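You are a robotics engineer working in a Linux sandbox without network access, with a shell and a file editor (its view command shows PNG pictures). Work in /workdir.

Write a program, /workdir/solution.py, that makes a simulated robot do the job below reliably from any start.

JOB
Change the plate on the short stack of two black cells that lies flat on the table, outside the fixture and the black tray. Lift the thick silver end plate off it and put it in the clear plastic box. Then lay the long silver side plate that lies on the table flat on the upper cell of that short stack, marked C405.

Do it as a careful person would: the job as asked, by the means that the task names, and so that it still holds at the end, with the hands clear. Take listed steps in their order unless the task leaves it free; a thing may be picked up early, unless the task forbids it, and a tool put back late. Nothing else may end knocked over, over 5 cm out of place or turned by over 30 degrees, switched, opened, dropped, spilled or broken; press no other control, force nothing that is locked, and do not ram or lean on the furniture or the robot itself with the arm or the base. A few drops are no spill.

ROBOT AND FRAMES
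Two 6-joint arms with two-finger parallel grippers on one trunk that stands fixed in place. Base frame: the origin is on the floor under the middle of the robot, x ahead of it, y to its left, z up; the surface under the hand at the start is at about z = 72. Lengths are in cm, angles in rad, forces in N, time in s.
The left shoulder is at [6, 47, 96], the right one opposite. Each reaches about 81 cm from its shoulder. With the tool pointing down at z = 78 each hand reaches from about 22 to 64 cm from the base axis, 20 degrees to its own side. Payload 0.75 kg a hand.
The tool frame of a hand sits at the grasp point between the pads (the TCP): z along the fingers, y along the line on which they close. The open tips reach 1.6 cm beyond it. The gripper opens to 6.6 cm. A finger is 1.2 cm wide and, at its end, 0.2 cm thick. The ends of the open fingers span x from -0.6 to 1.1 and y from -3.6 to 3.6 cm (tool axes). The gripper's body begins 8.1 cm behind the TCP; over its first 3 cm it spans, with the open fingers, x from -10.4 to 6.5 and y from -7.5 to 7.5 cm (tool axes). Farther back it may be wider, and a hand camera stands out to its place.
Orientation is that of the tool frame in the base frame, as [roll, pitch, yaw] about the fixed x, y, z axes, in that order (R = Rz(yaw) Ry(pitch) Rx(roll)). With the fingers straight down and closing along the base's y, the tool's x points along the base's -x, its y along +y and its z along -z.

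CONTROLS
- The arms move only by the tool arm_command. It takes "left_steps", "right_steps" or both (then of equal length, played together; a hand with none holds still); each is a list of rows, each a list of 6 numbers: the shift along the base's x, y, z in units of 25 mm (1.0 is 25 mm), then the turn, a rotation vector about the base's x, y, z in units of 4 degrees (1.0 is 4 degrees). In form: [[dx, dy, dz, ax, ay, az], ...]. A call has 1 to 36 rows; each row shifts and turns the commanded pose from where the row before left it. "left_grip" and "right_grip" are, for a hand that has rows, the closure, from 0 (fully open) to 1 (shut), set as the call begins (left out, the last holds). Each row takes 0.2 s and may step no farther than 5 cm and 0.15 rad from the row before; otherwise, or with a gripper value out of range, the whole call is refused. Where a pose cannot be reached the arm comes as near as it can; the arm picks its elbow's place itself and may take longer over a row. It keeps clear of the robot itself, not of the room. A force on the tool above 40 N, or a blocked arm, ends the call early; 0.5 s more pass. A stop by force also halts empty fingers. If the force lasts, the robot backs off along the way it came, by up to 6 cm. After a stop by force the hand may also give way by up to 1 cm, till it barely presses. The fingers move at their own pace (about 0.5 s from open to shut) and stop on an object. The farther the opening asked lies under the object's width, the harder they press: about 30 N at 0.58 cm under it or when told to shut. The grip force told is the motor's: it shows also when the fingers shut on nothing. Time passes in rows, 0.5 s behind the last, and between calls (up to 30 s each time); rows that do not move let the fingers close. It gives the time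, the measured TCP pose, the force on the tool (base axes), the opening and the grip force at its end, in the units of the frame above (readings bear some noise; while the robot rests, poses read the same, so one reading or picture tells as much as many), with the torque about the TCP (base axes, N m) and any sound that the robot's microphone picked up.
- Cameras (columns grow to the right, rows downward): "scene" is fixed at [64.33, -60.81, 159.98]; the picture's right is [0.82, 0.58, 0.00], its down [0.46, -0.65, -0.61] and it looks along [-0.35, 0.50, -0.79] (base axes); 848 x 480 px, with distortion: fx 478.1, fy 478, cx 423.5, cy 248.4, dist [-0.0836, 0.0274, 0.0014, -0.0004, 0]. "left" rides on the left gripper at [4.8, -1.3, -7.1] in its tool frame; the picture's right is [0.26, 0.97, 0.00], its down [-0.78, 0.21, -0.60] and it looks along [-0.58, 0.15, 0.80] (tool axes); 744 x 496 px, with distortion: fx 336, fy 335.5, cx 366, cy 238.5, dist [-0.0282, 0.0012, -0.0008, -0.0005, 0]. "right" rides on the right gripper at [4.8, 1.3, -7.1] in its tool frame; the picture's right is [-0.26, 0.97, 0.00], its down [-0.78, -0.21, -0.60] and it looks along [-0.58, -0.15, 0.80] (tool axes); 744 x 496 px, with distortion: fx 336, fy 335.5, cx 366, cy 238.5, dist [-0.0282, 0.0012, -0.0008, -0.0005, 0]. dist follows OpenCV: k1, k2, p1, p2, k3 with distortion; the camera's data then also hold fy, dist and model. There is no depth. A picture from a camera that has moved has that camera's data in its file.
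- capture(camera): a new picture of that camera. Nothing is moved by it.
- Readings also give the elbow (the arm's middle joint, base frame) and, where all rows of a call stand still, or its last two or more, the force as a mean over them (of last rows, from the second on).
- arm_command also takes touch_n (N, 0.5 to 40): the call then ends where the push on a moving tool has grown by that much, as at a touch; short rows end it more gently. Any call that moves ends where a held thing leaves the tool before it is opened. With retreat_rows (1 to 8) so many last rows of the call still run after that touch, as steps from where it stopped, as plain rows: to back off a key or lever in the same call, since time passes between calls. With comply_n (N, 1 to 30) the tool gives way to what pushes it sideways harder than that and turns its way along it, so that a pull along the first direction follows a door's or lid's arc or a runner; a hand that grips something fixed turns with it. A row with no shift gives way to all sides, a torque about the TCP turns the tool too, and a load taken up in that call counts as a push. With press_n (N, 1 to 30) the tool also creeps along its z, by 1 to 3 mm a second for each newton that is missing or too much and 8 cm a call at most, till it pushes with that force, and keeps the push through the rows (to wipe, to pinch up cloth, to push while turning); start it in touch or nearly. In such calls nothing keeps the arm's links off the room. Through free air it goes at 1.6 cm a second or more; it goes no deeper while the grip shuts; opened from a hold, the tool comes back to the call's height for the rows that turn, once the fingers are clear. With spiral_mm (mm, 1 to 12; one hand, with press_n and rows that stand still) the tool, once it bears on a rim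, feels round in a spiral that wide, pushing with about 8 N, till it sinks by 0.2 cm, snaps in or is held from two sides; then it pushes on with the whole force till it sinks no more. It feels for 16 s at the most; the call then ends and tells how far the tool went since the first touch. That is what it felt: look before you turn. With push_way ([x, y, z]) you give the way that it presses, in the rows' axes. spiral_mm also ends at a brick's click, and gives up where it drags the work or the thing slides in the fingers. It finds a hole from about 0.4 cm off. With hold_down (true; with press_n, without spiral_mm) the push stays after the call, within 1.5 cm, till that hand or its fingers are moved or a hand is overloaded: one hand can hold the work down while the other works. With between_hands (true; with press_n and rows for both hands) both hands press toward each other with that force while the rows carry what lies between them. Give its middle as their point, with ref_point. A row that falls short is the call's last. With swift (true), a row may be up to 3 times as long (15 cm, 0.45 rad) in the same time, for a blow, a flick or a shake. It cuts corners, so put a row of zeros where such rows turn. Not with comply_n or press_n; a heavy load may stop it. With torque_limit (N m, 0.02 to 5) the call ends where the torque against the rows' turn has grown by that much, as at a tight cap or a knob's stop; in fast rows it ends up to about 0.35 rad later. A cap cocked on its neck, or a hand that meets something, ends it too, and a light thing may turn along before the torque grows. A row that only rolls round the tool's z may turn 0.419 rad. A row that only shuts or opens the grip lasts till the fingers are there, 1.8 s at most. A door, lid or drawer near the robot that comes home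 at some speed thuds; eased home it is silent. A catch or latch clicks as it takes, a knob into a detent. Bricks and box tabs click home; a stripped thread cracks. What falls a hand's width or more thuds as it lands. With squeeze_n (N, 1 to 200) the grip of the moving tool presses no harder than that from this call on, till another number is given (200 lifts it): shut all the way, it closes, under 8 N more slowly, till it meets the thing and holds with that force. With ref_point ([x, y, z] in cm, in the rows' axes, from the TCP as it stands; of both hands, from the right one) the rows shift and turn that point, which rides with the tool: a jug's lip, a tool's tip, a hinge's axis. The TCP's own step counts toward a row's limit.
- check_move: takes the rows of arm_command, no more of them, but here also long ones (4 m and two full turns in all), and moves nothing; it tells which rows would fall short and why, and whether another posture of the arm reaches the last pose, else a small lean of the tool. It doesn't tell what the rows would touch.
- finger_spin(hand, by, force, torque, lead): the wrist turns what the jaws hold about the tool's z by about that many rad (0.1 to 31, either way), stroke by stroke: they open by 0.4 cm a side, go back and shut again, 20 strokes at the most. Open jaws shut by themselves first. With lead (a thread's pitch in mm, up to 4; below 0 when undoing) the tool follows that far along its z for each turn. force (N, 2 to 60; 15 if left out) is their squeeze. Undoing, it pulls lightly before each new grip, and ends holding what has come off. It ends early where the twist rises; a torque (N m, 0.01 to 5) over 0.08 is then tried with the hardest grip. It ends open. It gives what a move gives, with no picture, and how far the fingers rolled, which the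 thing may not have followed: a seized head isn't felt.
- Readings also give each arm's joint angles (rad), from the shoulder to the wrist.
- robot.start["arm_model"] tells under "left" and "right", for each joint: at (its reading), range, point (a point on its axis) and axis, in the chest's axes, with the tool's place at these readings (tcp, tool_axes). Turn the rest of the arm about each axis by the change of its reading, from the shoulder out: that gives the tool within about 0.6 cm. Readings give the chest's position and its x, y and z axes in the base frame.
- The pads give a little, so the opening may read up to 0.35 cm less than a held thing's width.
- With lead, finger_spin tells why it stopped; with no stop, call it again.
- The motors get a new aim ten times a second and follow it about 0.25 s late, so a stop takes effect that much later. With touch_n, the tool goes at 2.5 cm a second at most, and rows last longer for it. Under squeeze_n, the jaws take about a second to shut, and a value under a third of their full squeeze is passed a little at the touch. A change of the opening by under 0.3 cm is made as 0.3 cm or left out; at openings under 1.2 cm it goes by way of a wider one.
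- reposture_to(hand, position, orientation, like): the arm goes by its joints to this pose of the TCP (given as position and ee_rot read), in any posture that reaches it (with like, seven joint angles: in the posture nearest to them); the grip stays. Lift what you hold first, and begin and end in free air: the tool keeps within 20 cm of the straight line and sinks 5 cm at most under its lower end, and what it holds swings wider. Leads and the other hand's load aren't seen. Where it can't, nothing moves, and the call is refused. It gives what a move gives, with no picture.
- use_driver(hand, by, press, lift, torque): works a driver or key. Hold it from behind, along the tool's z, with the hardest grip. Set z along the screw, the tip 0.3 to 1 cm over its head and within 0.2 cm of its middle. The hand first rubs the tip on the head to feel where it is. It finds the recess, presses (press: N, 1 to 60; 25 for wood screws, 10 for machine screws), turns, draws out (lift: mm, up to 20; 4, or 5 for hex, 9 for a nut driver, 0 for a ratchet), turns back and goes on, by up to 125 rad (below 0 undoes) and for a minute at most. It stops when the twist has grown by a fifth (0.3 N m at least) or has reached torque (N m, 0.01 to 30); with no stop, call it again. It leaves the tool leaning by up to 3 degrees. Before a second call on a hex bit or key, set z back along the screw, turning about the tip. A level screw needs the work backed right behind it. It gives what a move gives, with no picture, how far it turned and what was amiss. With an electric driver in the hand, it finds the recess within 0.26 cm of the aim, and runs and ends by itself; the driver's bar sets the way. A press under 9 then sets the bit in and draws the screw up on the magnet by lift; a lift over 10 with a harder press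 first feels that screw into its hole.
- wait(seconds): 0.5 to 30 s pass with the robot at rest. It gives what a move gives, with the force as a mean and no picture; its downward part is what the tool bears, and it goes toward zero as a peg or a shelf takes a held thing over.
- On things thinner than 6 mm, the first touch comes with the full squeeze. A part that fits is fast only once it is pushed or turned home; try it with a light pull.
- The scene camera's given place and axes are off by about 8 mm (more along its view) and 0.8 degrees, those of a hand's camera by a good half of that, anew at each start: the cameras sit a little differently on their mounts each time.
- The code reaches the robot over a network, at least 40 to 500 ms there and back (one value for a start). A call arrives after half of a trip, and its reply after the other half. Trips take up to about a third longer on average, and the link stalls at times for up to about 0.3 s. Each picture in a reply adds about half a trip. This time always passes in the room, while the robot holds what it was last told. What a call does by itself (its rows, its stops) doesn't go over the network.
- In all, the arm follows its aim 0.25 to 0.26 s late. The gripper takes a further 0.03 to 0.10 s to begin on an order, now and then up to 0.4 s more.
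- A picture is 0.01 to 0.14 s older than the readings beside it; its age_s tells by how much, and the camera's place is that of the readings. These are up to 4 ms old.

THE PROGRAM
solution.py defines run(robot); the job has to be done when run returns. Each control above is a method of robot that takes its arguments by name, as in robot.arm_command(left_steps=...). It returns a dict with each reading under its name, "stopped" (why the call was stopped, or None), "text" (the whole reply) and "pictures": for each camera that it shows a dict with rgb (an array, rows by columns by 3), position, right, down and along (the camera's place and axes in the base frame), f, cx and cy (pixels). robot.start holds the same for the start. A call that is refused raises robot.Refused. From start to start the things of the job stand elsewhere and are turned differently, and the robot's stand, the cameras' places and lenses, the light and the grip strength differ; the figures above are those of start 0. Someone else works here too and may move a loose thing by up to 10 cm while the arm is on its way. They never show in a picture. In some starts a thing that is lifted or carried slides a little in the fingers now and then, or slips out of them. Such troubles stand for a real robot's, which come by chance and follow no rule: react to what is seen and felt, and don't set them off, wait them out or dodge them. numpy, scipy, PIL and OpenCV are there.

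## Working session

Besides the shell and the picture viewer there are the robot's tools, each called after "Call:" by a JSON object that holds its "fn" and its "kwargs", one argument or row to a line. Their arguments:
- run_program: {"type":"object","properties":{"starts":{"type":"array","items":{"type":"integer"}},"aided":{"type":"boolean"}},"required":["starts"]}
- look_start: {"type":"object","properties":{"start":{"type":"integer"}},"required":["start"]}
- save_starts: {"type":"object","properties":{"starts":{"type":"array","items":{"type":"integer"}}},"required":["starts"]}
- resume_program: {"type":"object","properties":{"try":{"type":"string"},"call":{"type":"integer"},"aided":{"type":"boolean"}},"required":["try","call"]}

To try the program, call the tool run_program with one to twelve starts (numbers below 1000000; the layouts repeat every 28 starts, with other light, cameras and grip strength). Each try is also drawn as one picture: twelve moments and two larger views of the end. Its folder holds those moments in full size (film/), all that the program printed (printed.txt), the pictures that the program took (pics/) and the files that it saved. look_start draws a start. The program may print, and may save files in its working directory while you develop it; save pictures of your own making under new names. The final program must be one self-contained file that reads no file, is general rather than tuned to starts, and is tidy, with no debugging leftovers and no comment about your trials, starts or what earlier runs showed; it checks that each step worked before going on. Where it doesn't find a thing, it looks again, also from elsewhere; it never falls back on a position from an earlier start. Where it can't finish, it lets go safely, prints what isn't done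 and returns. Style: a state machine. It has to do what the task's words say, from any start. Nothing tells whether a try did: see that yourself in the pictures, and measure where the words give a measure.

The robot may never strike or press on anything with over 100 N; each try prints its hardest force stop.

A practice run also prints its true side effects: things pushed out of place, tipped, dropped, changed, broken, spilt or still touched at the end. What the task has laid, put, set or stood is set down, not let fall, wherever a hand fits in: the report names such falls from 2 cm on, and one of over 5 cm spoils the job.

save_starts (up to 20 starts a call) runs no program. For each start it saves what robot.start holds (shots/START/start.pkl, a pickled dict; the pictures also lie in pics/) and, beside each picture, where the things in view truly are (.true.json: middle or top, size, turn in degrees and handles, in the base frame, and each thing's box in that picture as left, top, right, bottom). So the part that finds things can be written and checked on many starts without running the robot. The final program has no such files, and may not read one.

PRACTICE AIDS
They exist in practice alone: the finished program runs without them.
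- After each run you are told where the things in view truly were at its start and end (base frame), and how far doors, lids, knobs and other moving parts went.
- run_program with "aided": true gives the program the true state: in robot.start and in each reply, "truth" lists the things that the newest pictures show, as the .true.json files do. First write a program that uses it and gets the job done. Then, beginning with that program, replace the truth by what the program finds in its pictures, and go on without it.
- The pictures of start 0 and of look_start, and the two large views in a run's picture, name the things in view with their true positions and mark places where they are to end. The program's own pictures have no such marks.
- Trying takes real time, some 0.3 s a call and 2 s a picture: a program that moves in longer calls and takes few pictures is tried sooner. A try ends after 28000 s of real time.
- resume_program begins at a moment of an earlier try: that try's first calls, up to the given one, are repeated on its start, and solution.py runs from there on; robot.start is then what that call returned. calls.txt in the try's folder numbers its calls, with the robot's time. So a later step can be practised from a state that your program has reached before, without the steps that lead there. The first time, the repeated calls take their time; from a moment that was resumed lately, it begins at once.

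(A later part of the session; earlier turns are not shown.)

```bash
cd /workdir; cat src/c_vision.py src/d_arm.py
```

```text
# ---------------------------------------------------------------- vision

FINE_SCALES = [(1.2, 1), (0.7, 1)]  # blur in pixels, and the stride through a shape's edge samples
CHANCE = 0.15  # the quality of a match with nothing in particular
DOUBT = 0.004  # how strongly a fit is drawn to its guess

# How far a fit may stray from its guess: the thing's shift and turn, then the camera's turn.
SCENE_SPREAD = np.r_[1, 1, 1, np.radians([0, 0, 2, 0, 0, 0])]
AFAR_SPREAD = np.r_[1.5, 1.5, 0.7, np.radians([0, 0, 4, 3.5, 3.5, 0])]
CLOSE_SPREAD = np.r_[0.7, 0.7, 0.5, np.radians([0, 0, 2, 1.5, 1.5, 0])]
CARRIED_SPREAD = np.r_[0.6, 0.6, 0.5, np.radians([2.5, 2.5, 1.5, 0, 0, 0])]
LEANING_SPREAD = np.r_[1, 1, 1, np.radians([5, 5, 3, 0, 0, 0])]
MOUNT_SPREAD = np.r_[0.55, 0.55, 0.55, np.radians([0.3, 0.3, 0.3, 0, 0, 0])]


class Camera:
    """A camera's lens and pose; `pivot` is the point about which its pose may be turned wrongly."""

    def __init__(self, lens, position, R, pivot):
        self.lens, self.position, self.R, self.pivot = lens, position, R, pivot

    def turned(self, turn):
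        return Camera(self.lens, self.pivot + turn @ (self.position - self.pivot), self.R @ turn.T, self.pivot)

    def project(self, points):
        return self.pixels((points - self.position) @ self.R.T)

    def plane(self, xs, ys, z):
        """Where the points of a level grid lie in the picture."""
        return np.float32(self.project(np.stack(np.broadcast_arrays(xs[None, :], ys[:, None], z), -1)))

    def pixels(self, q):
        """Where points given in the camera's own axes lie in its picture."""
        fx, fy, cx, cy, k1, k2, p1, p2, k3 = self.lens
        depth = np.maximum(q[..., 2], 0.3)
        x, y = np.clip(q[..., 0] / depth, -1.5, 1.5), np.clip(q[..., 1] / depth, -1.2, 1.2)
        r2 = x * x + y * y
        gain = 1 + r2 * (k1 + r2 * (k2 + r2 * k3)) + 2 * (p1 * y + p2 * x)
        return np.stack([fx * (x * gain + p2 * r2) + cx, fy * (y * gain + p1 * r2) + cy], -1)


def blur(image, sigma):
    return cv2.GaussianBlur(image, (0, 0), sigma)


def edge_field(image, free):
    """Edge direction (as a doubled angle) times a contrast-free strength, per pixel."""
    smooth = blur(image, 0.8)
    gx, gy = cv2.Sobel(smooth, cv2.CV_32F, 1, 0), cv2.Sobel(smooth, cv2.CV_32F, 0, 1)
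    xx, yy, xy = (gx * gx).sum(2), (gy * gy).sum(2), (gx * gy).sum(2)
    energy = xx + yy
    noise = np.percentile(energy[free], 30) if free.any() else 0.0
    field = np.dstack([xx - yy, 2 * xy]) / (0.5 * energy + blur(energy, 2.0) + 6 * noise + 4)[..., None]
    return (field * free[..., None]).astype(np.float32)


class View:
    """One picture, with the parts of it that are hidden."""

    def __init__(self, picture, pivot=None):
        position = np.array(picture["position"], float)
        lens = [float(a) for a in (picture["f"], picture.get("fy", picture["f"]), picture["cx"], picture["cy"],
                                   *picture.get("dist", [0] * 5))]
        R = Rotation.from_matrix([picture["right"], picture["down"], picture["along"]]).as_matrix()
        self.camera = Camera(lens, position, R, position if pivot is None else pivot)
        self.rgb = picture["rgb"]
        self.image = np.float32(self.rgb) @ np.float32([[0.33, 0.25], [0.34, 0.0], [0.33, -0.25]])  # grey and hue
        self.free = np.zeros(self.rgb.shape[:2], np.uint8)
        self.free[3:-3, 3:-3] = 1
        self.fields = {}
        self.scales = [(2, 2)] + FINE_SCALES if pivot is None else [(6, 3), (3.5, 2), (2, 1)] + FINE_SCALES

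    def shows(self, pixels):
        return cv2.remap(self.free, pixels, None, cv2.INTER_NEAREST)[0]

    def field(self, sigma):
        """The edge field, blurred so that a lone edge keeps its strength."""
        if not self.fields:
            self.fields[0] = edge_field(self.image, self.free > 0)
        if sigma not in self.fields:
            self.fields[sigma] = blur(self.fields[0], sigma) * math.sqrt(sigma + 0.3)
        return self.fields[sigma]

    def without(self, bodies, margin=3):
        """A copy in which whatever lies behind the given convex bodies is hidden."""
        view = copy.copy(self)
        view.free, view.fields = self.free.copy(), {}
        for body in bodies:
            hull = cv2.convexHull(np.clip(self.camera.project(body), -9000, 9000).astype(np.int32))
            cv2.fillConvexPoly(view.free, hull, 0)
            cv2.polylines(view.free, [hull], True, 0, 2 * margin)
        return view

    def flat_field(self, camera, xs, ys, z):
        """The edge field of the picture laid out on a level plane."""
        pixels = camera.plane(xs, ys, z)
        free = cv2.remap(self.free, pixels, None, cv2.INTER_NEAREST) > 0
        return edge_field(cv2.remap(self.image, pixels, None, cv2.INTER_LINEAR), free)


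def seen_edges(thing, camera):
    return thing.shape.seen_from(thing.local(camera.position))


def level_lies(shape, z):
    return [Thing(shape, z * UP, rz(yaw)) for yaw in np.arange(0, 180, 3) * DEG]


def leaning_lies(shape, z):
    """A shape tilted and turned in all ways, with its lowest corner at a height."""
    steps = np.arange(-60, 61, 12) * DEG
    tilts = [rot(tilt) for tilt in grid(steps, steps, [0]) if 0.1 < length(tilt) < 1.1]
    return [Thing(shape, (z - (shape.corners @ tilt[2]).min()) * UP, rz(yaw) @ tilt)
            for tilt in tilts for yaw in np.arange(0, 180, 5) * DEG]


def sweep(view, camera, lies, area, count):
    """The best few places in an area (x0, x1, y0, y1) for a thing in one of these lies, with their scores."""
    cell, shape = 0.5, lies[0].shape
    pad = math.ceil(length(shape.size) / 2 / cell) + 2
    nx, ny = round((area[1] - area[0]) / cell) + 1, round((area[3] - area[2]) / cell) + 1
    xs = area[0] + (np.arange(2 * (nx + 2 * pad)) / 2 - pad) * cell
    ys = area[2] + (np.arange(2 * (ny + 2 * pad)) / 2 - pad) * cell

    @functools.cache
    def layer(height):
        return blur(view.flat_field(camera, xs, ys, 0.75 * height), 1.3)[::2, ::2]

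    @functools.cache
    def response(height, angle):
        return layer(height) @ np.float32([-math.cos(angle * math.pi / 12), -math.sin(angle * math.pi / 12)])

    scores = np.zeros((len(lies), ny, nx), np.float32)
    for lie, score in zip(lies, scores):
        ray = middle_of(area) + lie.position - camera.position
        points, tangents = shape.seen_from(-ray @ lie.R)
        points, tangents = lie.world(points[tangents[:, 2] == 0]), tangents[tangents[:, 2] == 0] @ lie.R.T
        ways = tangents - ray * tangents[:, 2:] / ray[2]
        angles = np.round(np.arctan2(ways[:, 1], ways[:, 0]) * 24 / math.pi) % 24
        samples = np.c_[points[:, :2] / cell + pad, points[:, 2] / 0.75, angles].round().astype(int)
        for i, j, height, angle in samples.tolist():
            score += response(height, angle)[j:j + ny, i:i + nx]
        score /= max(len(points), 1)
    axes, found = np.array([lie.R[:, 0] for lie in lies]), []
    for _ in range(count):
        k, j, i = np.unravel_index(scores.argmax(), scores.shape)
        position = lies[k].position + [area[0] + i * cell, area[2] + j * cell, 0]
        found.append((scores[k, j, i], Thing(shape, position, lies[k].R)))
        scores[abs(axes @ axes[k]) > math.cos(20 * DEG), max(0, j - 3):j + 4, max(0, i - 3):i + 4] = -1
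    return found


class Match(namedtuple("Match", "thing turn quality share")):
    """A fitted thing, the camera's turn, how well the edges in view agree, and the share of them that is in view."""

    @property
    def evidence(self):
        return (self.quality - CHANCE) * self.share


class Matcher:
    """Fits a thing's pose and the camera's turn to the edges of one picture, from many starts at once.

    The nine unknowns are the thing's shift and turn from a guess and the camera's turn, all in base axes.
    """

    def __init__(self, view, guess, spread):
        self.view, self.guess, self.spread = view, guess, np.maximum(spread, 1e-4)

    def project(self, x, points):
        camera, guess = self.view.camera, self.guess
        look = camera.R @ Rotation.from_rotvec(-x[:, 6:]).as_matrix()
        R = look @ Rotation.from_rotvec(x[:, 3:6]).as_matrix() @ guess.R
        origin = np.einsum("nij,nj->ni", look, guess.position + x[:, :3] - camera.pivot)
        origin += camera.R @ (camera.pivot - camera.position)
        return camera.pixels(np.float32(points) @ np.float32(R.swapaxes(1, 2)) + np.float32(origin[:, None]))

    def solution(self, x):
        return Thing(self.guess.shape, self.guess.position + x[:3], rot(x[3:6]) @ self.guess.R), rot(x[6:])

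    def climb(self, x, sigma, stride):
        """Move each row of x uphill on the edge field blurred by sigma; gives the rows, best first, and its rating."""
        thing, turn = self.solution(x[0])
        points, tangents = (a[::stride] for a in seen_edges(thing, self.view.camera.turned(turn)))
        way = self.project(x, points + 0.1 * tangents) - self.project(x, points)
        normal = way[..., ::-1] * np.float32([1, -1]) / (length(way)[..., None] + 1e-9)
        doubled = np.stack([normal[..., 0] ** 2 - normal[..., 1] ** 2, 2 * normal[..., 0] * normal[..., 1]], -1)
        nudged = self.project(x[0] + np.r_[np.zeros((1, 9)), np.eye(9) * 2e-3], points)
        slopes = dot(nudged[1:] - nudged[0], normal[0]) / 2e-3 * self.view.shows(nudged[:1])
        field, width = self.view.field(sigma), math.hypot(sigma, 0.9)
        count = max(self.view.shows(nudged[:1]).sum(), 0.4 * len(points))

        def response(pixels):
            return dot(cv2.remap(field, pixels, None, cv2.INTER_LINEAR), doubled)

        pull = DOUBT / self.spread ** 2
        stiffness = 0.3 * slopes @ slopes.T / count / width ** 2 + np.diag(pull + 0.05 / self.spread ** 2)
        give = np.linalg.inv(stiffness)
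        for _ in range(5):
            pixels = self.project(x, points)
            uphill = (response(pixels + width * normal) - response(pixels - width * normal)) / width
            x = x + (uphill @ slopes.T / count - pull * x) @ give
        scores = response(self.project(x, points)).sum(1) / count
        order = np.argsort(0.5 * x ** 2 @ pull - scores)
        return x[order], scores[order[0]], count / len(points)

    def best(self, starts, tilt=(0, 0, 0)):
        """Thin out random starts from coarse to fine, then twice more round the winner."""
        random = np.random.default_rng(0)
        x = np.r_[np.zeros(6), tilt][None]
        for scales, share in ((self.view.scales, 1.0), (FINE_SCALES, 0.4), (FINE_SCALES[1:], 0.25)):
            x = np.r_[x[:1], x[0] + random.normal(size=(int(starts * share), 9)) * self.spread * share]
            for sigma, stride in scales:
                x, *rating = self.climb(x, sigma, stride)
                x = x[:max(len(x) // 6, 10)]
        return Match(*self.solution(x[0]), *rating)


def search(view, shape, regions, spread):
    """Matches of a shape that lies level in one of the regions (area, height), turned any way."""
    tilts = grid((-1, 0, 1), (-1, 0, 1), [0]) * spread[6:] if spread[6] else np.zeros((1, 3))
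    count = 1 if spread[6] else 8
    found = [(score, thing, tilt, area) for tilt in tilts for area, z in regions
             for score, thing in sweep(view, view.camera.turned(rot(tilt)), level_lies(shape, z), area, count)
             if thing.facing(view.camera.position) > 0.3]
    found.sort(key=lambda guess: -guess[0])
    matches = [(Matcher(view, thing, spread).best(400, tilt), area) for _, thing, tilt, area in found[:8]]
    return [match for match, area in matches if within(match.thing.position, area + np.tile(both(0.7), 2))]


def search_leaning(view, shape, area, z):
    """Matches of a shape that stands at a height in an area and leans on something; none is seen edge on."""
    eye = view.camera.position
    lies = [lie for lie in leaning_lies(shape, z) if lie.facing(eye - middle_of(area)) > 0.55]
    guesses = [thing for _, thing in sweep(view, view.camera, lies, area, 40) if thing.facing(eye) > 0.55]
    matches = [Matcher(view, thing, LEANING_SPREAD).best(600) for thing in guesses[:12]]
    return [match for match in matches if match.thing.leaning and match.thing.facing(eye) > 0.55]


def middle_of(area):
    return np.array([area[0] + area[1], area[2] + area[3], 0]) / 2


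def around(place, distance):
    return np.repeat(place[:2], 2) + np.tile(both(distance), 2)


def overlap(area, other):
    return np.where([True, False] * 2, np.maximum(area, other), np.minimum(area, other))


def within(place, area):
    return area[0] <= place[0] <= area[1] and area[2] <= place[1] <= area[3]


def red_button(view, area, z):
    """Where a round red button lies in an area, if one is seen there."""
    cell = 0.25
    xs, ys = np.arange(area[0], area[1], cell), np.arange(area[2], area[3], cell)
    r, g, b = cv2.remap(view.rgb, view.camera.plane(xs, ys, z), None, cv2.INTER_LINEAR).astype(float).transpose(2, 0, 1)
    red = (r > 1.5 * np.maximum(g, b) + 10) & (abs(g - b) < 0.25 * r)
    _, _, stats, centres = cv2.connectedComponentsWithStats(red.astype(np.uint8))
    for (_, _, width, height, count), (i, j) in sorted(zip(stats[1:], centres[1:]), key=lambda blob: -blob[0][4]):
        if 4 < count * cell ** 2 < 30 and max(width, height) * cell < 8:
            return np.array([area[0] + i * cell, area[2] + j * cell, z])
    return None


# ---------------------------------------------------------------- arms

TIP = np.array([0.9, 0.0, 1.6])
LENS = np.array([4.8, 0.0, -7.1])
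SIGHT = np.array([-0.42, 0.0, 0.91])  # a line of sight that passes between the open fingers
DOWN = np.diag([-1.0, 1.0, -1.0])
FINGER = np.array([[-0.1, 0.0, 1.7], [1.1, 0.0, 1.7], [-0.1, 0.25, 1.7], [1.1, 0.25, 1.7],
                   [-2.7, 0.5, -4.3], [2.9, 0.5, -4.3], [-2.7, 2.8, -4.3], [2.9, 2.8, -4.3],
                   [2.7, 0.4, -3.2], [2.7, 2.6, -3.2], [-2.0, 0.7, -7.0], [2.0, 0.7, -7.0], [2.0, 2.8, -7.0]])
HAND = np.array(  # balls (x, y, z, radius) in the tool frame: fingers, camera, rail, motor, bracket, wrist
    [[0, y, -2.2, 1.2] for y in (-3, 3)] + [[x, y, -4.6, 1.4] for x in (-1.5, 1.5) for y in (-3.4, 3.4)]
    + [[5.3, y, -7.8, 1.2] for y in (-1.3, 1.3)]
    + [[x, y, -8.2, 1.2] for x in (-0.8, 0.8) for y in (-6.3, -3.5, 3.5, 6.3)] + [[-1.5, 0, -11, 3]]
    + [[x, y, -11.2, 2.3] for x in (-7.5, -10.2) for y in (-1.1, 1.1)] + [[0, 0, z, 4.2] for z in (-15.5, -18, -21)])
LIMB_RADIUS = 3.3
FULL_OPENING = 6.6
EMPTY = 0.07  # shut fingers read less than this with nothing between them
FREE_REACH = 56.8  # of the wrist from the shoulder; beyond it the joints' friction may read as a collision
OVERSTRETCH = 2.0  # how far beyond a limit of reach an arm may go where nothing else will do

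Posture = namedtuple("Posture", "elbow wrist bearing reach shoulder_lift forearm_roll wrist_bend hand_roll")


def orientation(poses):
    """The tool's axes at hand poses."""
    heading, lean, roll = poses[..., 3], poses[..., 4, None], poses[..., 5, None]
    ahead, left = unit(heading), unit(heading + math.pi / 2)
    down = np.sin(lean) * ahead - np.cos(lean) * UP
    return np.stack([-np.cos(lean) * ahead - np.sin(lean) * UP, np.cos(roll) * left - np.sin(roll) * down,
                     np.sin(roll) * left + np.cos(roll) * down], -1)


def pose_of(tips, R):
    """The hand poses with these fingertips and tool axes."""
    angles = Rotation.from_matrix((R @ DOWN).reshape(-1, 3, 3)).as_euler("ZYX") * [1, -1, 1]
    return np.concatenate([tips, angles.reshape(tips.shape)], -1)


class Arm:
    """One arm: where it is, which poses it can take, and its moves."""

    def __init__(self, robot, side):
        self.robot, self.side = robot, side
        self.outward = 1 if side == "left" else -1
        model = robot.start["arm_model"][side]
        _, shoulder, _, elbow, _, wrist, _ = np.array(model["point"])
        self.shoulder = shoulder + robot.start["chest position"]
        self.upper, self.fore, self.hand = length(np.array([elbow - shoulder, wrist - elbow, model["tcp"] - wrist]))
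        self.shift, self.twist = np.zeros(3), np.eye(3)  # how the hand really stands from its reading
        self.mount = np.zeros(3)  # how its camera really sits from its given place, in tool axes
        self.closure, self.loaded = 0.0, False
        self.read(robot.start)

    def read(self, reply):
        self.tcp = self.shift + reply[self.side + "_position"]
        self.R_read = Rotation.from_euler("xyz", reply[self.side + "_ee_rot"]).as_matrix()
        self.opening = reply[self.side + "_grip_width"]
        self.push = reply[self.side + "_ft_force"][2]

    def correct(self, tcp, R):
        """Take this for the tool's true pose and allow for it in later readings; tells whether it is credible."""
        shift, twist = self.shift + tcp - self.tcp, self.R_read.T @ R
        if length(shift[:2]) > 8 or abs(shift[2]) > 3.2 or Rotation.from_matrix(twist).magnitude() > 14 * DEG:
            return False
        self.tcp, self.shoulder, self.shift, self.twist = tcp, self.shoulder + shift - self.shift, shift, twist
        return True

    @property
    def R(self):
        return self.R_read @ self.twist

    @property
    def pose(self):
        return pose_of(self.tcp + self.R @ TIP, self.R)

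    def posture(self, poses):
        R = orientation(poses)
        R_read = R @ self.twist.T
        fingers, closing = R_read[..., 2], R_read[..., 1]
        wrist = poses[..., :3] - R @ TIP - self.hand * fingers
        span = wrist - self.shoulder
        reach, bearing = length(span), np.arctan2(span[..., 1], span[..., 0])
        fold = (self.upper ** 2 + reach ** 2 - self.fore ** 2) / (2 * self.upper * reach)
        lift = np.arcsin(span[..., 2] / reach) + np.arccos(np.clip(fold, -1, 1))
        elbow = self.shoulder + self.upper * turned(unit(lift)[..., [0, 2, 1]], bearing)
        forearm = (wrist - elbow) / length(wrist - elbow)[..., None]
        left = unit(bearing + math.pi / 2)
        hinge = np.cross(forearm, fingers)
        return Posture(elbow, wrist, bearing, reach, lift,
                       np.arctan2(dot(fingers, left), dot(fingers, np.cross(left, forearm))),
                       np.arctan2(length(hinge), dot(forearm, fingers)),
                       np.arctan2(dot(np.cross(hinge, closing), fingers), dot(hinge, closing)))

    def ease(self, poses, reach):
        """How far each joint is from its limit: 0 at the limit, 1 or more with room to spare."""
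        p = self.posture(poses)
        return np.stack([(reach + OVERSTRETCH - p.reach) / 5, (p.reach - 19) / 5,
                         (p.shoulder_lift - 11 * DEG) / (5 * DEG),
                         (p.wrist_bend - 14 * DEG) / (12 * DEG), (121 * DEG - p.wrist_bend) / (8 * DEG),
                         (160 * DEG - abs(p.forearm_roll)) / (25 * DEG), (168 * DEG - abs(p.hand_roll)) / (12 * DEG),
                         (115 * DEG - abs(p.bearing)) / (15 * DEG)], -1)

    def balls(self, poses):
        """Centres and radii of balls that cover the hand and the forearm."""
        R, p = orientation(poses), self.posture(poses)
        hand = poses[..., None, :3] + (HAND[:, :3] - TIP) @ np.swapaxes(R, -1, -2)
        limb = p.wrist[..., None, :] + np.linspace(0.15, 1, 7)[:, None] * (p.elbow - p.wrist)[..., None, :]
        return np.concatenate([hand, limb], -2), np.r_[HAND[:, 3], [LIMB_RADIUS] * 7]

    def fingers(self):
        """The two fingers as convex bodies in the base frame."""
        return [(FINGER + [0, self.opening / 2, 0]) * [1, s, 1] @ self.R.T + self.tcp for s in (1, -1)]

    def bodies(self):
        """Convex bodies that cover the whole arm."""
        centres, radii = self.balls(self.pose)
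        corners = grid((-1, 1), (-1, 1), (-1, 1)) * 0.85
        upper_arm = np.r_[centres[-1] + 4 * corners, self.shoulder + 4 * corners]
        return [c + r * corners for c, r in zip(centres, radii)] + [upper_arm] + self.fingers()

    def within_reach(self, pose, reach):
        """The pose, drawn level toward the shoulder until the wrist is no farther from it than `reach`."""
        p = self.posture(pose)
        height = p.wrist[2] - self.shoulder[2]
        excess = length(p.wrist[:2] - self.shoulder[:2]) - math.sqrt(max(reach ** 2 - height ** 2, 400))
        return pose - np.r_[max(excess, 0) * unit(p.bearing), 0, 0, 0]

    def blend(self, first, last, count):
        """Poses from one to another: the wrist goes straight and the hand is never wound up."""
        ends, shares = np.array([first, last]), np.linspace(0, 1, count)[:, None]
        p = self.posture(ends)
        ends[:, 3] = p.bearing + wrap(ends[:, 3] - p.bearing)
        poses = ends[0] + shares * (ends[1] - ends[0])
        poses[:, :3] += p.wrist[0] + shares * (p.wrist[1] - p.wrist[0]) - self.posture(poses).wrist
        return poses

    def rows_to(self, *stops):
        """Rows that lead from the measured pose through others."""
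        return np.concatenate([self.rows(first, last) for first, last in zip([self.pose, *stops], stops)])

    def rows(self, first, last):
        """Rows that lead from one pose to another: gentle at both ends, and slow at full stretch."""
        poses = self.blend(first, last, 200)
        way = np.r_[0, np.cumsum(length(np.diff(poses * [1, 1, 1, 28, 28, 28], axis=0)))]
        pace = np.interp(self.posture(poses).reach, [45.5, 53.5] if self.loaded else [51, 55.5], [3.5, 0.5])
        pace = np.minimum(pace, 0.5 + np.sqrt(np.minimum(way, way[-1] - way)))
        times = np.r_[0, np.cumsum(np.diff(way) / pace[1:])]
        ticks = np.linspace(0, times[-1], math.ceil(times[-1] + 0.01) + 1)
        poses = np.stack([np.interp(ticks, times, column) for column in poses.T], 1)
        R = orientation(poses)
        turns = Rotation.from_matrix(R[1:] @ np.swapaxes(R[:-1], 1, 2)).as_rotvec()
        return np.c_[np.diff(poses[:, :3] - R @ TIP, axis=0) / 2.5, turns / (4 * DEG)]

    def send(self, rows):
        """Play rows; tells why the robot stopped them, if it did."""
        for i in range(0, len(rows), 36):
            call = {self.side + "_steps": rows[i:i + 36].tolist(), self.side + "_grip": self.closure}
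            try:
                reply = self.robot.arm_command(**call)
            except self.robot.Refused as refusal:
                raise Setback(f"a move was refused: {refusal}") from refusal
            self.read(reply)
            if self.loaded and self.opening < EMPTY:
                self.loaded = False
                raise Setback("the part slipped out of the fingers")
            if reply["stopped"]:
                return reply["stopped"]
        return None

    def take_up(self, slack):
        """Strain the soft joints upward by about as much as they give before the hand rises."""
        self.send(self.rows_to(raised(self.pose, slack)))

    def follow(self, pose, slack=0.0, via=()):
        """Head for a pose once, aiming higher by a slack; rows start from the measured pose, which makes up for sag."""
        for _ in range(4):
            stopped = self.send(self.rows_to(*via, self.within_reach(raised(pose, slack), self.posture(pose).reach)))
            if not stopped:
                return
            slack = 0.0
            if [*via, pose][0][2] > self.pose[2] - 1:  # a stop leaves the joints unstrained
                self.take_up(2.5 if self.loaded else 1.5)
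        raise Setback(f"the {self.side} arm was {stopped}")

    def move(self, pose, tolerance, via=()):
        """Go to a pose, passing others without a halt, and correct until the hand is there or a little higher."""
        for i in range(6):
            self.follow(pose, via=() if i else via)
            if self.is_at(pose, tolerance):
                return

    def is_at(self, pose, tolerance):
        error = self.pose - pose
        error[3] = wrap(error[3])
        return (length(error[:2]) < tolerance and -0.4 - tolerance / 2 < error[2] < 1 + 2 * tolerance
                and length(error[3:]) < (1 + 3 * tolerance) * DEG)

    def lower(self, pose, up=UP):
        """Go down toward a pose until the hand bears on something; tells how far above it that was."""
        free_push, lost, above = None, 0.0, (self.pose - pose)[:3] @ up
        for _ in range(24):
            step = np.clip(above - 1.5, 0.6, 2.5)
            start = self.pose if free_push is not None and lost else raised(pose, above, up)
            stopped = self.send(self.rows_to(raised(start, -step, up)))
            sunk = above - (self.pose - pose)[:3] @ up
            above -= sunk
            lost = 0.0 if sunk > step / 2 else lost + step - sunk
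            if free_push is None and not lost:
                free_push = self.push
            pressing = free_push is not None and self.push > free_push + 14
            if stopped or pressing or above < -1.5 or lost > (0.35 if above < 0.6 else 3.5 if free_push is None else 2):
                break
        return above

    def grip(self, opening):
        """Set the fingers' opening and wait for them."""
        self.loaded = False
        self.closure = 1 - opening / FULL_OPENING
        for _ in range(3):
            if not self.send(np.zeros((4, 6))):  # a stop halts the fingers
                return
```

```bash
cd /workdir; cat src/e_plan.py
```

```text
# ---------------------------------------------------------------- planning

def outside(a, b):
    """The signed distance from a corner region, given the distances beyond its two sides."""
    return np.sqrt(np.maximum(a, 0) ** 2 + np.maximum(b, 0) ** 2) + np.minimum(np.maximum(a, b), 0)


def beyond(points, half):
    """How far points lie outside a rectangle round the origin, seen from above."""
    return outside(abs(points[..., 0]) - half[0], abs(points[..., 1]) - half[1])


class Block(namedtuple("Block", "top half R", defaults=[np.eye(3)])):
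    """A solid that reaches down from its top, of which the middle and the half size are given."""

    def gap(self, points):
        local = (points - self.top) @ self.R
        return outside(beyond(local, self.half), local[..., 2])


class Walls(Block):
    """The sloping walls and the rim of the box."""

    def gap(self, points):
        local = (points - self.top) @ self.R
        depth = -local[..., 2]
        out = beyond(local, self.half - 5.35) - np.interp(depth, [0, 16], [4.1, 2.3])
        return outside(np.maximum(-out, out - np.interp(depth, [1.7, 3.2], [1.2, 0.15])), -depth)


def obstacle_of(thing):
    return (Walls if thing.shape is BOX else Block)(thing.world(thing.shape.size * UP), thing.shape.size / 2, thing.R)


STACK_TOP = TABLE + STACK.size[2]
BOX_FLOOR = TABLE + 0.4
TABLE_TOP = Block((0, 0, TABLE), (200, 200))
PLATFORM = Block((0, 0, 83.5), (19, 62))
TRUNK = Block((-3, 0, 200), (5, 5))

Grip = namedtuple("Grip", "x y z heading lean width cost droop")  # the fingertips' place is in the part's frame


def rib_grips(pinches, leans):
    """The end plate's grips at pinches (x, y, direction, width) beside the middle of a pocket, from either way."""
    grips = []
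    for (x, y, direction, width), half, lean in itertools.product(pinches, (0, math.pi), leans):
        ahead = 0.75 * math.tan((lean + 18) * DEG) - 0.35  # centres the leaning fingers in the pocket
        tips = [x, y, 0.5] + ahead * unit(direction + half)
        grips.append(Grip(*tips, direction + half, lean * DEG, width, (lean / 45) ** 4, 0))
    return Grip(*np.array(grips).T)


def flange_grips(shorts):
    """The side plate's grips: either flange, at these distances short of its middle."""
    grips = [Grip(way * (0.4 - short), y, 0.15, (1 - way) * math.pi / 2, lean * DEG, 0.16,
                  (lean / 60) ** 4 + min((short / 3) ** 2, 2), 0.5 + short / 2)
             for y, way, lean, short in grid(both(5.3), (1, -1), (0, 15, 25, 35, 40, 45), shorts)]
    return Grip(*np.array(grips).T)


MIDDLE_RIB = [(0, 0, 0, 0.6)]
OUTER_RIBS = ([(x, y, 0, 0.6) for x, y in grid((-5.15, 0, 5.15), both(5.57))]
              + [(x, y, math.pi / 2, 1.55) for x, y in grid(both(8.3), both(2.8))])

# carry: grips that balance the part; draw: grips that reach farther but can only shift it where it lies;
# slews: turns of the part that the closing fingers take up; reach and lift: the wrist's limits for holding
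# and for raising this load; slack: how far the soft joints give before the part leaves its support
Handling = namedtuple("Handling", "carry draw slews reach lift slack")
HANDLING = {
    END_PLATE: Handling(carry=rib_grips(MIDDLE_RIB, range(5, 40, 5)),
                        draw=rib_grips(MIDDLE_RIB + OUTER_RIBS, range(10, 45, 5)),
                        slews=np.arange(-10, 11, 5) * DEG, reach=54.5, lift=51.0, slack=5.0),
    SIDE_PLATE: Handling(carry=flange_grips((0, 2, 3, 4)), draw=flange_grips(range(-12, 13, 3)),
                         slews=np.zeros(1), reach=56.5, lift=56.5, slack=3.5),
}


def slides(spot, radius, step=1):
    """Spots (x, y, z, yaw, cost) to which a part at a spot could be shifted without lifting it."""
    steps = np.arange(-radius // step + 1, radius // step + 1) * step
    x, y, turn = grid(steps, steps, 10 * steps[abs(steps) <= 5]).T
    cost = (x * x + y * y) / 30 + (turn / 60) ** 2
    return (np.r_[spot, 0] + np.c_[x, y, 0 * x, turn * DEG, cost + 0.4 * (cost > 0)])[np.hypot(x, y) < radius]


def downhill(part, z):
    """Spots at a height to which a leaning part could be drawn off its support."""
    far, veer, turn = grid(range(2, 19), np.arange(-75, 76, 15) * DEG, (-0.3, 0, 0.3)).T
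    places = part.position + far[:, None] * unit(math.atan2(part.normal[1], part.normal[0]) + veer)
    return np.c_[places[:, :2], z + 0 * far, part.yaw + turn, far / 8 + veer ** 2 + 3 * turn ** 2]


def hand_poses(spots, grip):
    """The hand's poses for a part at spots (x, y, z, yaw), one row a spot and one column a grip."""
    yaw = spots[:, 3:4]
    tips = spots[:, None, :3] + turned(np.stack(np.atleast_1d(grip.x, grip.y, grip.z), -1), yaw)
    return np.concatenate([tips, np.stack(np.broadcast_arrays(yaw + grip.heading, grip.lean, 0.0), -1)], -1)


def hand_pose(spot, grip):
    return hand_poses(spot[None], grip)[0, 0]


def held_spot(pose, grip):
    """The spot of a part that is held by a hand at this pose."""
    yaw = pose[3] - grip.heading
    return np.r_[pose[:3] - turned(np.array(grip[:3]), yaw), yaw]


def lifted(pose, grip):
    """The pose at which a held part has just left its support."""
    return raised(pose, 1.5 + grip.droop)


def flattening(pick, place):
    """The poses through which a leaning part is drawn off its support and brought level, just over its place."""
    return [pick, np.r_[place[:2], pick[2:]], raised(place, 1.5)]


def outline(shape):
    """Points round the underside of a part."""
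    steps = np.linspace(-0.5, 0.5, 9)
    return np.r_[grid(steps, (-0.5, 0.5), [0]), grid((-0.5, 0.5), steps[2:-2:2], [0])] * shape.size


def load_of(shape, grip):
    """The outline of a held part, from the fingertips, with x along the hand's heading."""
    return turned(outline(shape) - [grip.x, grip.y, grip.z + grip.droop], -grip.heading)


def penalty(margins):
    """Zero where all margins are 1 or more, growing toward 0, and endless below it."""
    return np.where(margins.min(-1) < 0, np.inf, (np.clip(1 - margins, 0, 1) ** 2).sum(-1))


def costlier(spots, costs):
    """Spots with costs added to their own, less those that become endless."""
    return np.c_[spots[:, :4], spots[:, 4] + costs][np.isfinite(costs)]


class Room:
    """What an arm has to keep clear of, how far it may reach, and how much of its margins it may give up."""

    def __init__(self, arm, obstacles, reach, leeway):
        self.arm, self.obstacles, self.reach, self.leeway = arm, obstacles, reach, leeway

    def gap(self, points):
        return np.min([obstacle.gap(points) for obstacle in self.obstacles], 0)

    def hand_gap(self, poses):
        centres, radii = self.arm.balls(poses)
        return (self.gap(centres) - radii).min(-1)

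    def pose_cost(self, poses, reach):
        ease = self.arm.ease(poses, reach)
        cost = 2 * penalty(ease) + 10 * np.maximum(1 - ease[..., 0], 0) ** 4
        able = np.isfinite(cost)
        if able.any():
            cost[able] += 4 * penalty((self.hand_gap(poses[able])[:, None] - 0.9) / 1.6)
        return cost

    def fitting(self, shape, spots):
        """Those spots (x, y, z, yaw, cost) that a part fits, with a cost for little room added."""
        edge = spots[:, None, :3] + turned(outline(shape), spots[:, 3:4])
        column = np.concatenate([edge + [0, 0, height] for height in (1, 6, 15)], 1)
        beside = [np.where(block.top[2] > spots[:, 2:3] + 0.5, block.gap(column), 9) for block in self.obstacles]
        return costlier(spots, 3 * penalty((np.min(beside, (0, 2))[:, None] - 0.8) / 2.2))

    def sliding(self, part, spots):
        """Those spots to which a part can be slid in a straight line, with a cost for brushing past things added."""
        way = part.spot + np.linspace(0, 1, 9)[:, None] * (spots[:, None, :4] - part.spot)
        edge = way[..., None, :3] + turned(outline(part.shape), way[..., 3:])
        gaps = np.array([beyond((edge - block.top) @ block.R, block.half).min(-1)
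                         for block in self.obstacles if block.top[2] > part.position[2] + 0.5])
        return costlier(spots, penalty((gaps - np.minimum(gaps[..., :1] - 0.3, 0.8)).min(0) / 1.5) / 3)

    def resting(self, shape, spots):
        """Those spots at which a part can be left, with a cost for poor support added."""
        overhang = self.gap(spots[:, None, :3] + 3 * unit(np.arange(8) * math.pi / 4) - [0, 0, 2]).max(1) + 0.5
        return self.fitting(shape, costlier(spots, np.where(overhang < 1.4, 2 * np.maximum(overhang, 0) ** 2, np.inf)))

    def place_costs(self, spots, grips):
        """The cost of holding a part at spots, one row a spot and one column a grip.

        The box is best entered with a bent arm: a stretched one is slow, and keeps the part long in the air.
        """
        poses = hand_poses(spots, grips)
        approachable = self.arm.ease(raised(poses, 5), np.inf).min(-1) > 0.1
        costs = np.where(approachable, self.pose_cost(poses, self.reach), np.inf) + spots[:, 4:]
        boxed = np.isclose(spots[:, 2], BOX_FLOOR)
        costs[boxed] += np.clip(self.arm.posture(raised(poses[boxed], BOX.size[2] + 6)).reach - 40, 0, 9) / 3
        return costs

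    def launch(self, shape, grip, pick):
        """The pose from which to raise a part: over its place, or as much nearer as its weight and the box need."""
        spots = slides(held_spot(pick, grip), 11)
        spots = costlier(spots, self.pose_cost(hand_poses(spots, grip)[:, 0], HANDLING[shape].lift))
        spots = self.fitting(shape, spots[np.argsort(spots[:, 4])[:1500]])
        for pose in hand_poses(spots[np.argsort(spots[:, 4])[:15]], grip)[:, 0]:
            if self.way_cost([lifted(pick, grip), lifted(pose, grip)], load_of(shape, grip))[1]:
                return lifted(pose, grip)
        return lifted(pick, grip)

    def way_cost(self, stops, load=None):
        """The cost of going through these poses, and whether it is safe; a load is best carried low."""
        poses = np.concatenate([self.arm.blend(a, b, 3 + int(length((b - a)[:3]) / 2 + 10 * abs(wrap(b[3] - a[3]))))
                                for a, b in zip(stops, stops[1:])])
        steps = np.r_[0, length(np.diff(poses * [1, 1, 1, 8, 8, 8], axis=0))]
        ease, gaps = self.arm.ease(poses, self.reach), self.hand_gap(poses)
        if load is not None:
            gaps = np.minimum(gaps, self.gap(poses[:, None, :3] + turned(load, poses[:, 3:4])).min(-1))
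        away = length(poses[:, None, :3] - poses[[0, -1], :3])
        spare = min((gaps - np.minimum(1.5, (gaps[[0, -1]] - 0.5 + 0.05 * away).min(-1))).min(),
                    3 * (ease - np.minimum(0, ease[0] - 0.1)).min()) + self.leeway
        crowding = np.maximum(1 - gaps / 4.5, 0) ** 2 + 0.3 * (np.maximum(1 - ease / 0.7, 0) ** 2).sum(1)
        height = 0 if load is None else np.maximum(poses[:, 2] - poses[[0, -1], 2].max(), 0)
        return steps @ (0.03 + 0.006 * height + crowding) + (spare < 0) * (3 - 20 * spare), spare >= 0

    def route(self, first, last, load=None):
        """The stops on a clear way up, across and down from one pose to another, or None."""
        arm = self.arm
        start, end = arm.posture(first), arm.posture(last)
        easy = self.reach - 2

        def stops(climb, aside, out, x2, y2, x, y, turn, straighten):
            height = max(first[2], last[2]) + climb
            x1, y1, _ = turned(np.array([out, aside, 0]), start.bearing)
            up, over = (arm.within_reach(np.r_[pose[:2] + shift, max(height, pose[2]), pose[3:]], max(reach, easy))
                        for pose, shift, reach in ((first, [x1, y1], start.reach), (last, [x2, y2], end.reach)))
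            middle = arm.blend(up, over, 3)[1]
            bend = np.array([x, y, 0, turn, -straighten * middle[4], 0])
            way = [first, up] + [arm.within_reach(middle + bend, easy)] * bool(bend.any()) + [over]
            return [a for a, b in zip(way, way[1:] + [last]) if abs(a - b).max() > 0.01] + [last]

        @functools.cache
        def rating(choice):
            cost, safe = self.way_cost(stops(*choice), load)
            return cost + 0.15 * max(-choice[0], 0), safe  # cutting the corner is for when the arm can't rise so far

        if abs(first - last).max() <= 0.01:
            return [last]
        choices = [(0, 2, 4, 6, 9, 12, 15, 18, -4, -8, -12), (0, -9, -6, -3, 3, 6, 9)] + [(0, -4, -2, 2, 4)] * 3
        choices += [(0, -7, 7), (0, -7, 7), (0, -0.7, 0.7), (0, 1) if load is None else (0,)]
        best = (0,) * len(choices)
        for i, values in list(enumerate(choices)) * 3:
            for varied in [best[:i] + (value,) + best[i + 1:] for value in values]:
                if rating(varied)[0] < rating(best)[0] - 0.02:
                    best = varied
        return stops(*best)[1:] if rating(best)[1] else None

    def over(self, pose, height, up=UP):
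        """A pose above another, drawn in if it would overstretch the arm."""
        return self.arm.within_reach(raised(pose, height, up), max(self.reach - 0.2, self.arm.posture(pose).reach))

    def carry_route(self, shape, grip, first, spot):
        """The stops on the way of a held part to a little above a spot, or None."""
        return self.route(first, self.over(hand_pose(spot, grip), 2.5 + grip.droop / 2), load_of(shape, grip))


Leg = namedtuple("Leg", "arm grip pick spot cost carried")


def same_side(leg, other):
    """Whether two legs begin with the same hand, headed about the same way."""
    return bool(other and leg.arm is other.arm and abs(wrap(leg.pick[3] - other.pick[3])) < 12 * DEG)


def same_start(leg, other):
    """Whether two legs begin with the same hand in about the same pose."""
    return bool(same_side(leg, other) and length((leg.pick - other.pick) * [1, 1, 0, 0, 9, 0]) < 2)


def onward(rooms, shape, stages, goals):
    """Those stages from which a part can be taken on to a goal, with the cost of that added."""
    grips, stages, costs = HANDLING[shape].carry, rooms[0].resting(shape, stages), np.inf
    for room in rooms:
        finish = room.place_costs(goals, grips).min(0, initial=np.inf) + grips.cost
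        costs = np.minimum(costs, (room.pose_cost(hand_poses(stages, grips), FREE_REACH - 0.5) + finish).min(1))
    return costlier(stages, costs)


def legs(rooms, part, spots, carried):
    """Ways to take hold of a part and to carry it, or else to draw it, to one of the spots."""
    handling, found = HANDLING[part.shape], []
    grips = handling.carry if carried else handling.draw
    local = hand_poses(np.zeros((1, 4)), grips) + handling.slews[:, None, None] * np.eye(6)[3]
    picks = pose_of(part.world(local[..., :3]), part.R @ orientation(local))
    tips = [picks[..., :3] + side * (grips.width[:, None] / 2 + 1.7) * orientation(picks)[..., 1] for side in (1, -1)]
    for room in rooms:
        costs = room.pose_cost(picks, FREE_REACH) + (handling.slews[:, None] / (12 * DEG)) ** 2 + grips.cost
        costs += 6 * np.clip(-room.gap(np.array(tips)), 0, 1).sum(0)
        if part.leaning:  # it is best held near its middle, by a hand that is tilted little to the side
            costs += np.hypot(grips.x, grips.y) / 3 + (picks[..., 5] / (28 * DEG)) ** 2
        able = np.flatnonzero(np.isfinite(costs.min(0)))
        totals = costs.min(0)[able] + room.place_costs(spots, Grip(*np.array(grips)[:, able]))
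        for g, total in zip(able, totals.T):
            grip, pick = Grip(*np.array(grips)[:, g]), picks[costs[:, g].argmin(), g]
            found += [Leg(room.arm, grip, pick, spots[s], total[s], carried)
                      for s in np.argsort(total)[:3] if np.isfinite(total[s])]
    return found
```

```bash
cd /workdir; sed -n 1,290p src/f_job.py
```

```text
# ---------------------------------------------------------------- the job

BUTTON_TOP = TABLE + 8
WORK_AREA = (20, 76, -52, 50)
LOOKOUT_AREA = (28, 62, -40, 36)
CONSOLE_AREA = (30, 75, 25, 62)
LOOKOUTS = {END_PLATE: (50, -3), STACK: (54, -3), BOX: (40, -26), SIDE_PLATE: (46, 22)}  # where a search begins
WEAK, FAIR, GOOD, SURE = 0.32, 0.365, 0.41, 0.5  # match qualities
ATTEMPTS, VISITS = 14, 40  # how many setbacks are borne, and how often a state may come round


def spots_on(thing, rows):
    """Rows of (x, y, z, yaw, cost) in a thing's frame, as spots in the base frame."""
    rows = np.array(rows)
    return np.c_[thing.world(rows[:, :3]), rows[:, 3] + thing.yaw, rows[:, 4]]


def apart(a, b):
    """The distance between two places, seen from above."""
    return length(a[..., :2] - b[..., :2])


def alike(thing, other, distance):
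    return (other is not None and thing.leaning == other.leaning and apart(thing.position, other.position) < distance
            and abs(thing.position[2] - other.position[2]) < 5.5
            and abs(wrap(thing.yaw - other.yaw, math.pi)) < (4 + 1.5 * distance) * DEG)


def best_of(matches, known, spread):
    """The most convincing match, if any. It takes less to confirm a thing's known place than to find it elsewhere."""
    def weight(match):
        return match.evidence * (1.25 if alike(match.thing, known, 3) else 0.9 if match.thing.leaning else 1)

    def credible(match):
        if alike(match.thing, known, 4.5):
            return match.quality > (FAIR if close else GOOD)
        return match.quality > SURE if close else match.quality > GOOD and match.share > 0.5

    close = spread is CLOSE_SPREAD
    matches = [m for m in matches if Rotation.from_matrix(m.turn).magnitude() < 13 * DEG]
    matches.sort(key=weight, reverse=True)
    faint = [m for m in matches[:1] if m.quality > WEAK and alike(m.thing, known, 4.5)
             and (spread is SCENE_SPREAD and known.shape is not STACK or close and known.leaning)]
    return next(itertools.chain(faint, filter(credible, matches)), None)


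def along_sight(camera, point, z):
    """The point at a height that a camera sees in the same direction as the given one."""
    ray = point - camera.position
    return point + ray * (z - point[2]) / ray[2]


def console_in(view):
    """Blocks that cover the console and its row of controls, placed by its red button; none if that isn't seen."""
    button = red_button(view, CONSOLE_AREA, BUTTON_TOP)
    if button is None:
        return []
    return [Block(button + [2.5, 11, -2.5], (8.5, 19)), Block(button + [0, 11, 1.5], (4, 15))]


class Job:
    """The state machine. Each state is a method that returns the next one."""

    def __init__(self, robot):
        self.robot = robot
        self.arms = [Arm(robot, "left"), Arm(robot, "right")]
        self.things = {}  # by shape, in the frame in which the scene camera sees them
        self.console = []
        self.shape = self.leg = self.launch = self.stops = None
        self.fallen = set()  # the shapes that have fallen from the hand and haven't been set down since
        self.failures = []  # the state and the leg of each setback
        self.rounds = 0  # how often the work on the present part has begun anew

    def run(self):
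        state, visits = self.survey, Counter()
        while state:
            visits[state] += 1
            try:
                if visits[state] > VISITS:
                    raise Setback("the job isn't getting on")
                state = state()
            except Setback as setback:
                print(f"Setback: {setback}.")
                self.failures.append((state, self.leg))
                state = self.recover if len(self.failures) <= ATTEMPTS + 2 else self.give_up

    def doubts(self, state):
        """How far to doubt a height at which a state keeps failing, from 0 to 3."""
        return min(3, sum(failed == state for failed, _ in self.failures))

    # ---- seeing

    def scene_view(self):
        view = View(self.robot.capture(camera="scene")["pictures"]["scene"])
        return view.without([body for arm in self.arms for body in arm.bodies()], 4)

    def hand_view(self, arm):
        """A picture from an open hand; the fingers in it show how the camera sits on its mount."""
        view = View(self.robot.capture(camera=arm.side)["pictures"][arm.side], arm.tcp)
        view.camera.position += arm.shift
        view.camera = view.camera.turned(arm.R @ arm.R_read.T)
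        fingers = Matcher(view, Thing(OPEN_FINGERS, arm.tcp, arm.R), MOUNT_SPREAD).best(2000)
        if fingers.quality > SURE + 0.1:
            arm.mount = (arm.tcp - fingers.thing.position) @ arm.R
        view.camera.position += arm.R @ arm.mount
        return view.without(arm.fingers(), 14)

    def regions(self, shape, area):
        """The parts of an area in which a shape could be, each with the height at which it would lie."""
        regions = [(overlap(area, WORK_AREA), TABLE)]
        if shape in HANDLING:
            stack = self.things.get(STACK)
            regions.append((overlap(area, around(stack.position, 10) if stack else WORK_AREA), STACK_TOP))
        return [(area, z) for area, z in regions if (area[::2] < area[1::2]).all()]

    def level(self, thing):
        """The height of what a thing lies on."""
        if thing.shape in (STACK, BOX):
            return TABLE
        if thing.foot > (TABLE + STACK_TOP) / 2:
            return STACK_TOP
        return BOX_FLOOR if BOX in self.things and self.in_box(thing) else TABLE

    def plausible(self, thing, eye):
        """Whether a matched thing can be real: not on the console, and if it leans, beside a prop and not edge on."""
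        if any(beyond(thing.position - block.top, block.half) < 0 for block in self.console):
            return False
        if not thing.leaning:
            return True
        props = [obstacle_of(self.things[shape]) for shape in (STACK, BOX) if shape in self.things]
        return thing.facing(eye) > 0.3 and any(prop.gap(thing.world(outline(thing.shape))).min() < 5 for prop in props)

    def match(self, view, shape, spread, area=None):
        """Where a view shows a shape: at its last known place, unless it fits clearly better elsewhere."""
        known, eye = self.things.get(shape), view.camera.position
        for other in self.things.values():
            behind = known and length(other.middle - eye) > length(known.middle - eye) - 3
            if other.shape not in (shape, BOX) and not (behind and (other.shape is STACK or spread is CLOSE_SPREAD)):
                view = view.without([other.world(other.shape.corners)], 2)
        if shape is STACK and known:
            unmoved = Matcher(view, known, spread / 4).best(600)
            if unmoved.quality > SURE or unmoved.share < 0.6:
                return unmoved if unmoved.share > 0.6 else None
        regions = self.regions(shape, around(known.position, 13) if area is None else area)
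        matches = [Matcher(view, known, LEANING_SPREAD if known.leaning else spread).best(3000)] if known else []
        matches += search(view, shape, regions, spread)
        if spread is AFAR_SPREAD and shape in HANDLING:
            matches += [match for region in regions for match in search_leaning(view, shape, *region)]
        if shape is STACK and known:  # it has few edges, so it counts as moved only where it fits clearly better
            matches = [m for m in matches if m.quality > max(SURE, unmoved.quality + 0.05)] or [unmoved]
        return best_of([m for m in matches if self.plausible(m.thing, eye)], known, spread)

    def notice(self, scene, shape, area=None):
        """Note where the scene camera sees a shape lie level; gives the quality of the match, or 0."""
        if shape in self.things and self.things[shape].leaning:
            return 0
        match = self.match(scene, shape, SCENE_SPREAD, area)
        if match:
            position = along_sight(scene.camera, match.thing.position, self.level(match.thing))
            self.things[shape] = Thing(shape, position, rz(match.thing.yaw))
        return match.quality if match else 0

    def glance(self):
        """See whether the part or the box has been moved; gives the quality of the part's match."""
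        scene = self.scene_view()
        self.notice(scene, BOX)
        return self.notice(scene, self.shape)

    def inspect(self, arm, shape, spread, drift, area=None, least=0):
        """Measure a shape with a hand's camera; tells whether it is seen, with at least a given quality.

        Up to `drift`, a difference from its known place is put down to the arm's readings, which are corrected.
        """
        match = self.match(self.hand_view(arm), shape, spread, area)
        if not match or match.quality < least:
            return False
        seen, thing = match.thing, self.things.get(shape)
        if seen.leaning:
            self.things[shape] = seen
            return True
        if not alike(seen, thing, drift):
            thing = Thing(shape, np.r_[seen.position[:2], self.level(seen)], rz(seen.yaw))
        turn = rz(wrap(thing.yaw - seen.yaw, math.pi))
        if not arm.correct(thing.position + turn @ (arm.tcp - seen.position), turn @ match.turn @ arm.R):
            return False
        self.things[shape] = thing
        return True

    def look_from_above(self, place):
        """Hold the nearer hand high over a place on the table; gives its arm."""
        arm = self.arms[int(place[1] < -2)]
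        span = place - arm.shoulder[:2]
        bearing = math.atan2(span[1], span[0])
        x, y, _ = arm.shoulder + max(length(span) - 19, 26) * unit(bearing)
        lean = np.interp(length(span), [25, 40], [-28, -12]) * DEG
        self.travel(arm, arm.within_reach(np.array([x, y, TABLE + 27, bearing, lean, 0]), 53))
        return arm

    def look_for(self, shape):
        """Search for a shape with the hands' cameras: round its last known place, then round its part of the table."""
        middles = [thing.position[:2] for thing in self.things.values() if thing.shape is shape] + [LOOKOUTS[shape]]
        ring = 13 * unit(len(self.failures) + np.array([3, 2, 4, 1, 5, 0]) * math.pi / 3)[:, :2]
        least = 0 if self.doubts(self.survey) else SURE  # a poorer match will do once a whole search has failed
        for place in [middle + offset for middle in middles for offset in [np.zeros(2), *ring]]:
            place = np.clip(place, LOOKOUT_AREA[::2], LOOKOUT_AREA[1::2])
            with contextlib.suppress(NoWay):
                if self.inspect(self.look_from_above(place), shape, AFAR_SPREAD, 0, around(place, 24), least):
                    return
        raise Setback(f"the {shape.name} isn't to be seen")

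    def find(self, scene, shape):
        """Locate a shape if it is new or has just been handled; otherwise only see whether it has been moved."""
        known, plate = shape in self.things, self.things.get(END_PLATE)
        if known and (self.notice(scene, shape) or shape is not self.shape):
            return
        beneath = shape is STACK and plate.position[2] == STACK_TOP
        if not self.notice(scene, shape, around(plate.position, 3) if beneath else WORK_AREA):
            self.look_for(shape)
            self.notice(scene, shape)

    def check_load(self, scene):
        """Correct the arm's readings and the grip by where the scene camera sees the held part."""
        arm, grip = self.leg[:2]
        match = Matcher(scene, self.held(), CARRIED_SPREAD).best(2000)
        if match.quality > FAIR and apart(match.thing.position, self.held().position) < 3.5:
            seen = match.thing.world(grip[:3])
            sight, error = seen - scene.camera.position, seen - arm.pose[:3]
            error -= sight * (error @ sight) / (sight @ sight)  # the picture tells little about the distance
            arm.correct(arm.tcp + error * [1, 1, 0], arm.R)
            self.leg = self.leg._replace(grip=grip._replace(heading=arm.pose[3] - match.thing.yaw))

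    def held(self, highest=np.inf):
        """The part as the hand holds it, or below that if it can't be so high."""
        x, y, z, yaw = held_spot(self.leg.arm.pose, self.leg.grip)
        return Thing(self.shape, [x, y, min(z, highest)], rz(yaw))

    # ---- moving

    def room(self, arm, load=None):
        """An arm's surroundings, for the empty hand or with a shape as its load."""
        obstacles = [TABLE_TOP, PLATFORM, TRUNK, Block((13, -28 * arm.outward, 200), (9, 20))]
        obstacles += [obstacle_of(thing) for shape, thing in self.things.items() if shape is not load] + self.console
        if STACK in self.things:  # the fixture and its hoses stand behind the stack
            middle = self.things[STACK].position
            obstacles += [Block(middle + [51, -23, 130], (30, 40)), Block(middle + [44, -42, 7], (30, 40))]
        leeway = np.interp(self.rounds, [3, 7], [0, 0.8])  # for a part that is hemmed in
        return Room(arm, obstacles, HANDLING[load].reach if load else FREE_REACH, leeway)

    def park(self, arm):
        rest = np.r_[arm.shift + [13, 24 * arm.outward, TABLE + 32], -75 * DEG * arm.outward, 0, 0]
        if length(arm.pose[:3] - rest[:3]) > 5:
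            self.go(arm, rest, 3)

    def go(self, arm, pose, tolerance):
        stops = self.room(arm).route(arm.pose, pose)
        if stops is None:
            raise NoWay(f"the {arm.side} arm has no clear way")
        for stop in stops[:-1]:
            arm.move(stop, 2)
        arm.move(pose, tolerance)

    def travel(self, arm, pose):
        """Move an empty hand, with the other one out of the way."""
        for other in self.arms:
            if other is not arm:
                self.park(other)
        self.go(arm, pose, 1.5)

    def let_go(self, arm):
        arm.grip(arm.opening + 1.4)
        arm.follow(raised(arm.pose, 3), 3.5)
        arm.grip(FULL_OPENING)

    # ---- choosing

    def destinations(self):
        """Where the part is to end, and where on the table it may be set down on the way, to be taken anew."""
        stack, shifts = self.things[STACK], (-1.0, -0.5, 0, 0.5, 1.0)
        if self.shape is END_PLATE:
            goals = spots_on(self.things[BOX], [[x, 0, BOX_FLOOR - TABLE, yaw, (x / 3) ** 2]
                                                for x, yaw in grid(range(-2, 3), (0, math.pi))])
        else:
            goals = spots_on(stack, [[x, y, STACK.size[2], yaw * DEG + half, (yaw / 15) ** 2 + x * x + y * y]
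                                     for x, y, yaw, half in grid(shifts, shifts, range(-40, 41, 5), (0, math.pi))])
        stages = grid(range(30, 59, 4), range(-8, 33, 4), [TABLE], np.arange(0, 360, 15) * DEG, [3])
        rooms = self.rooms()
        goals = rooms[0].resting(self.shape, goals)
        return np.r_[goals, onward(rooms, self.shape, stages, goals)]
```

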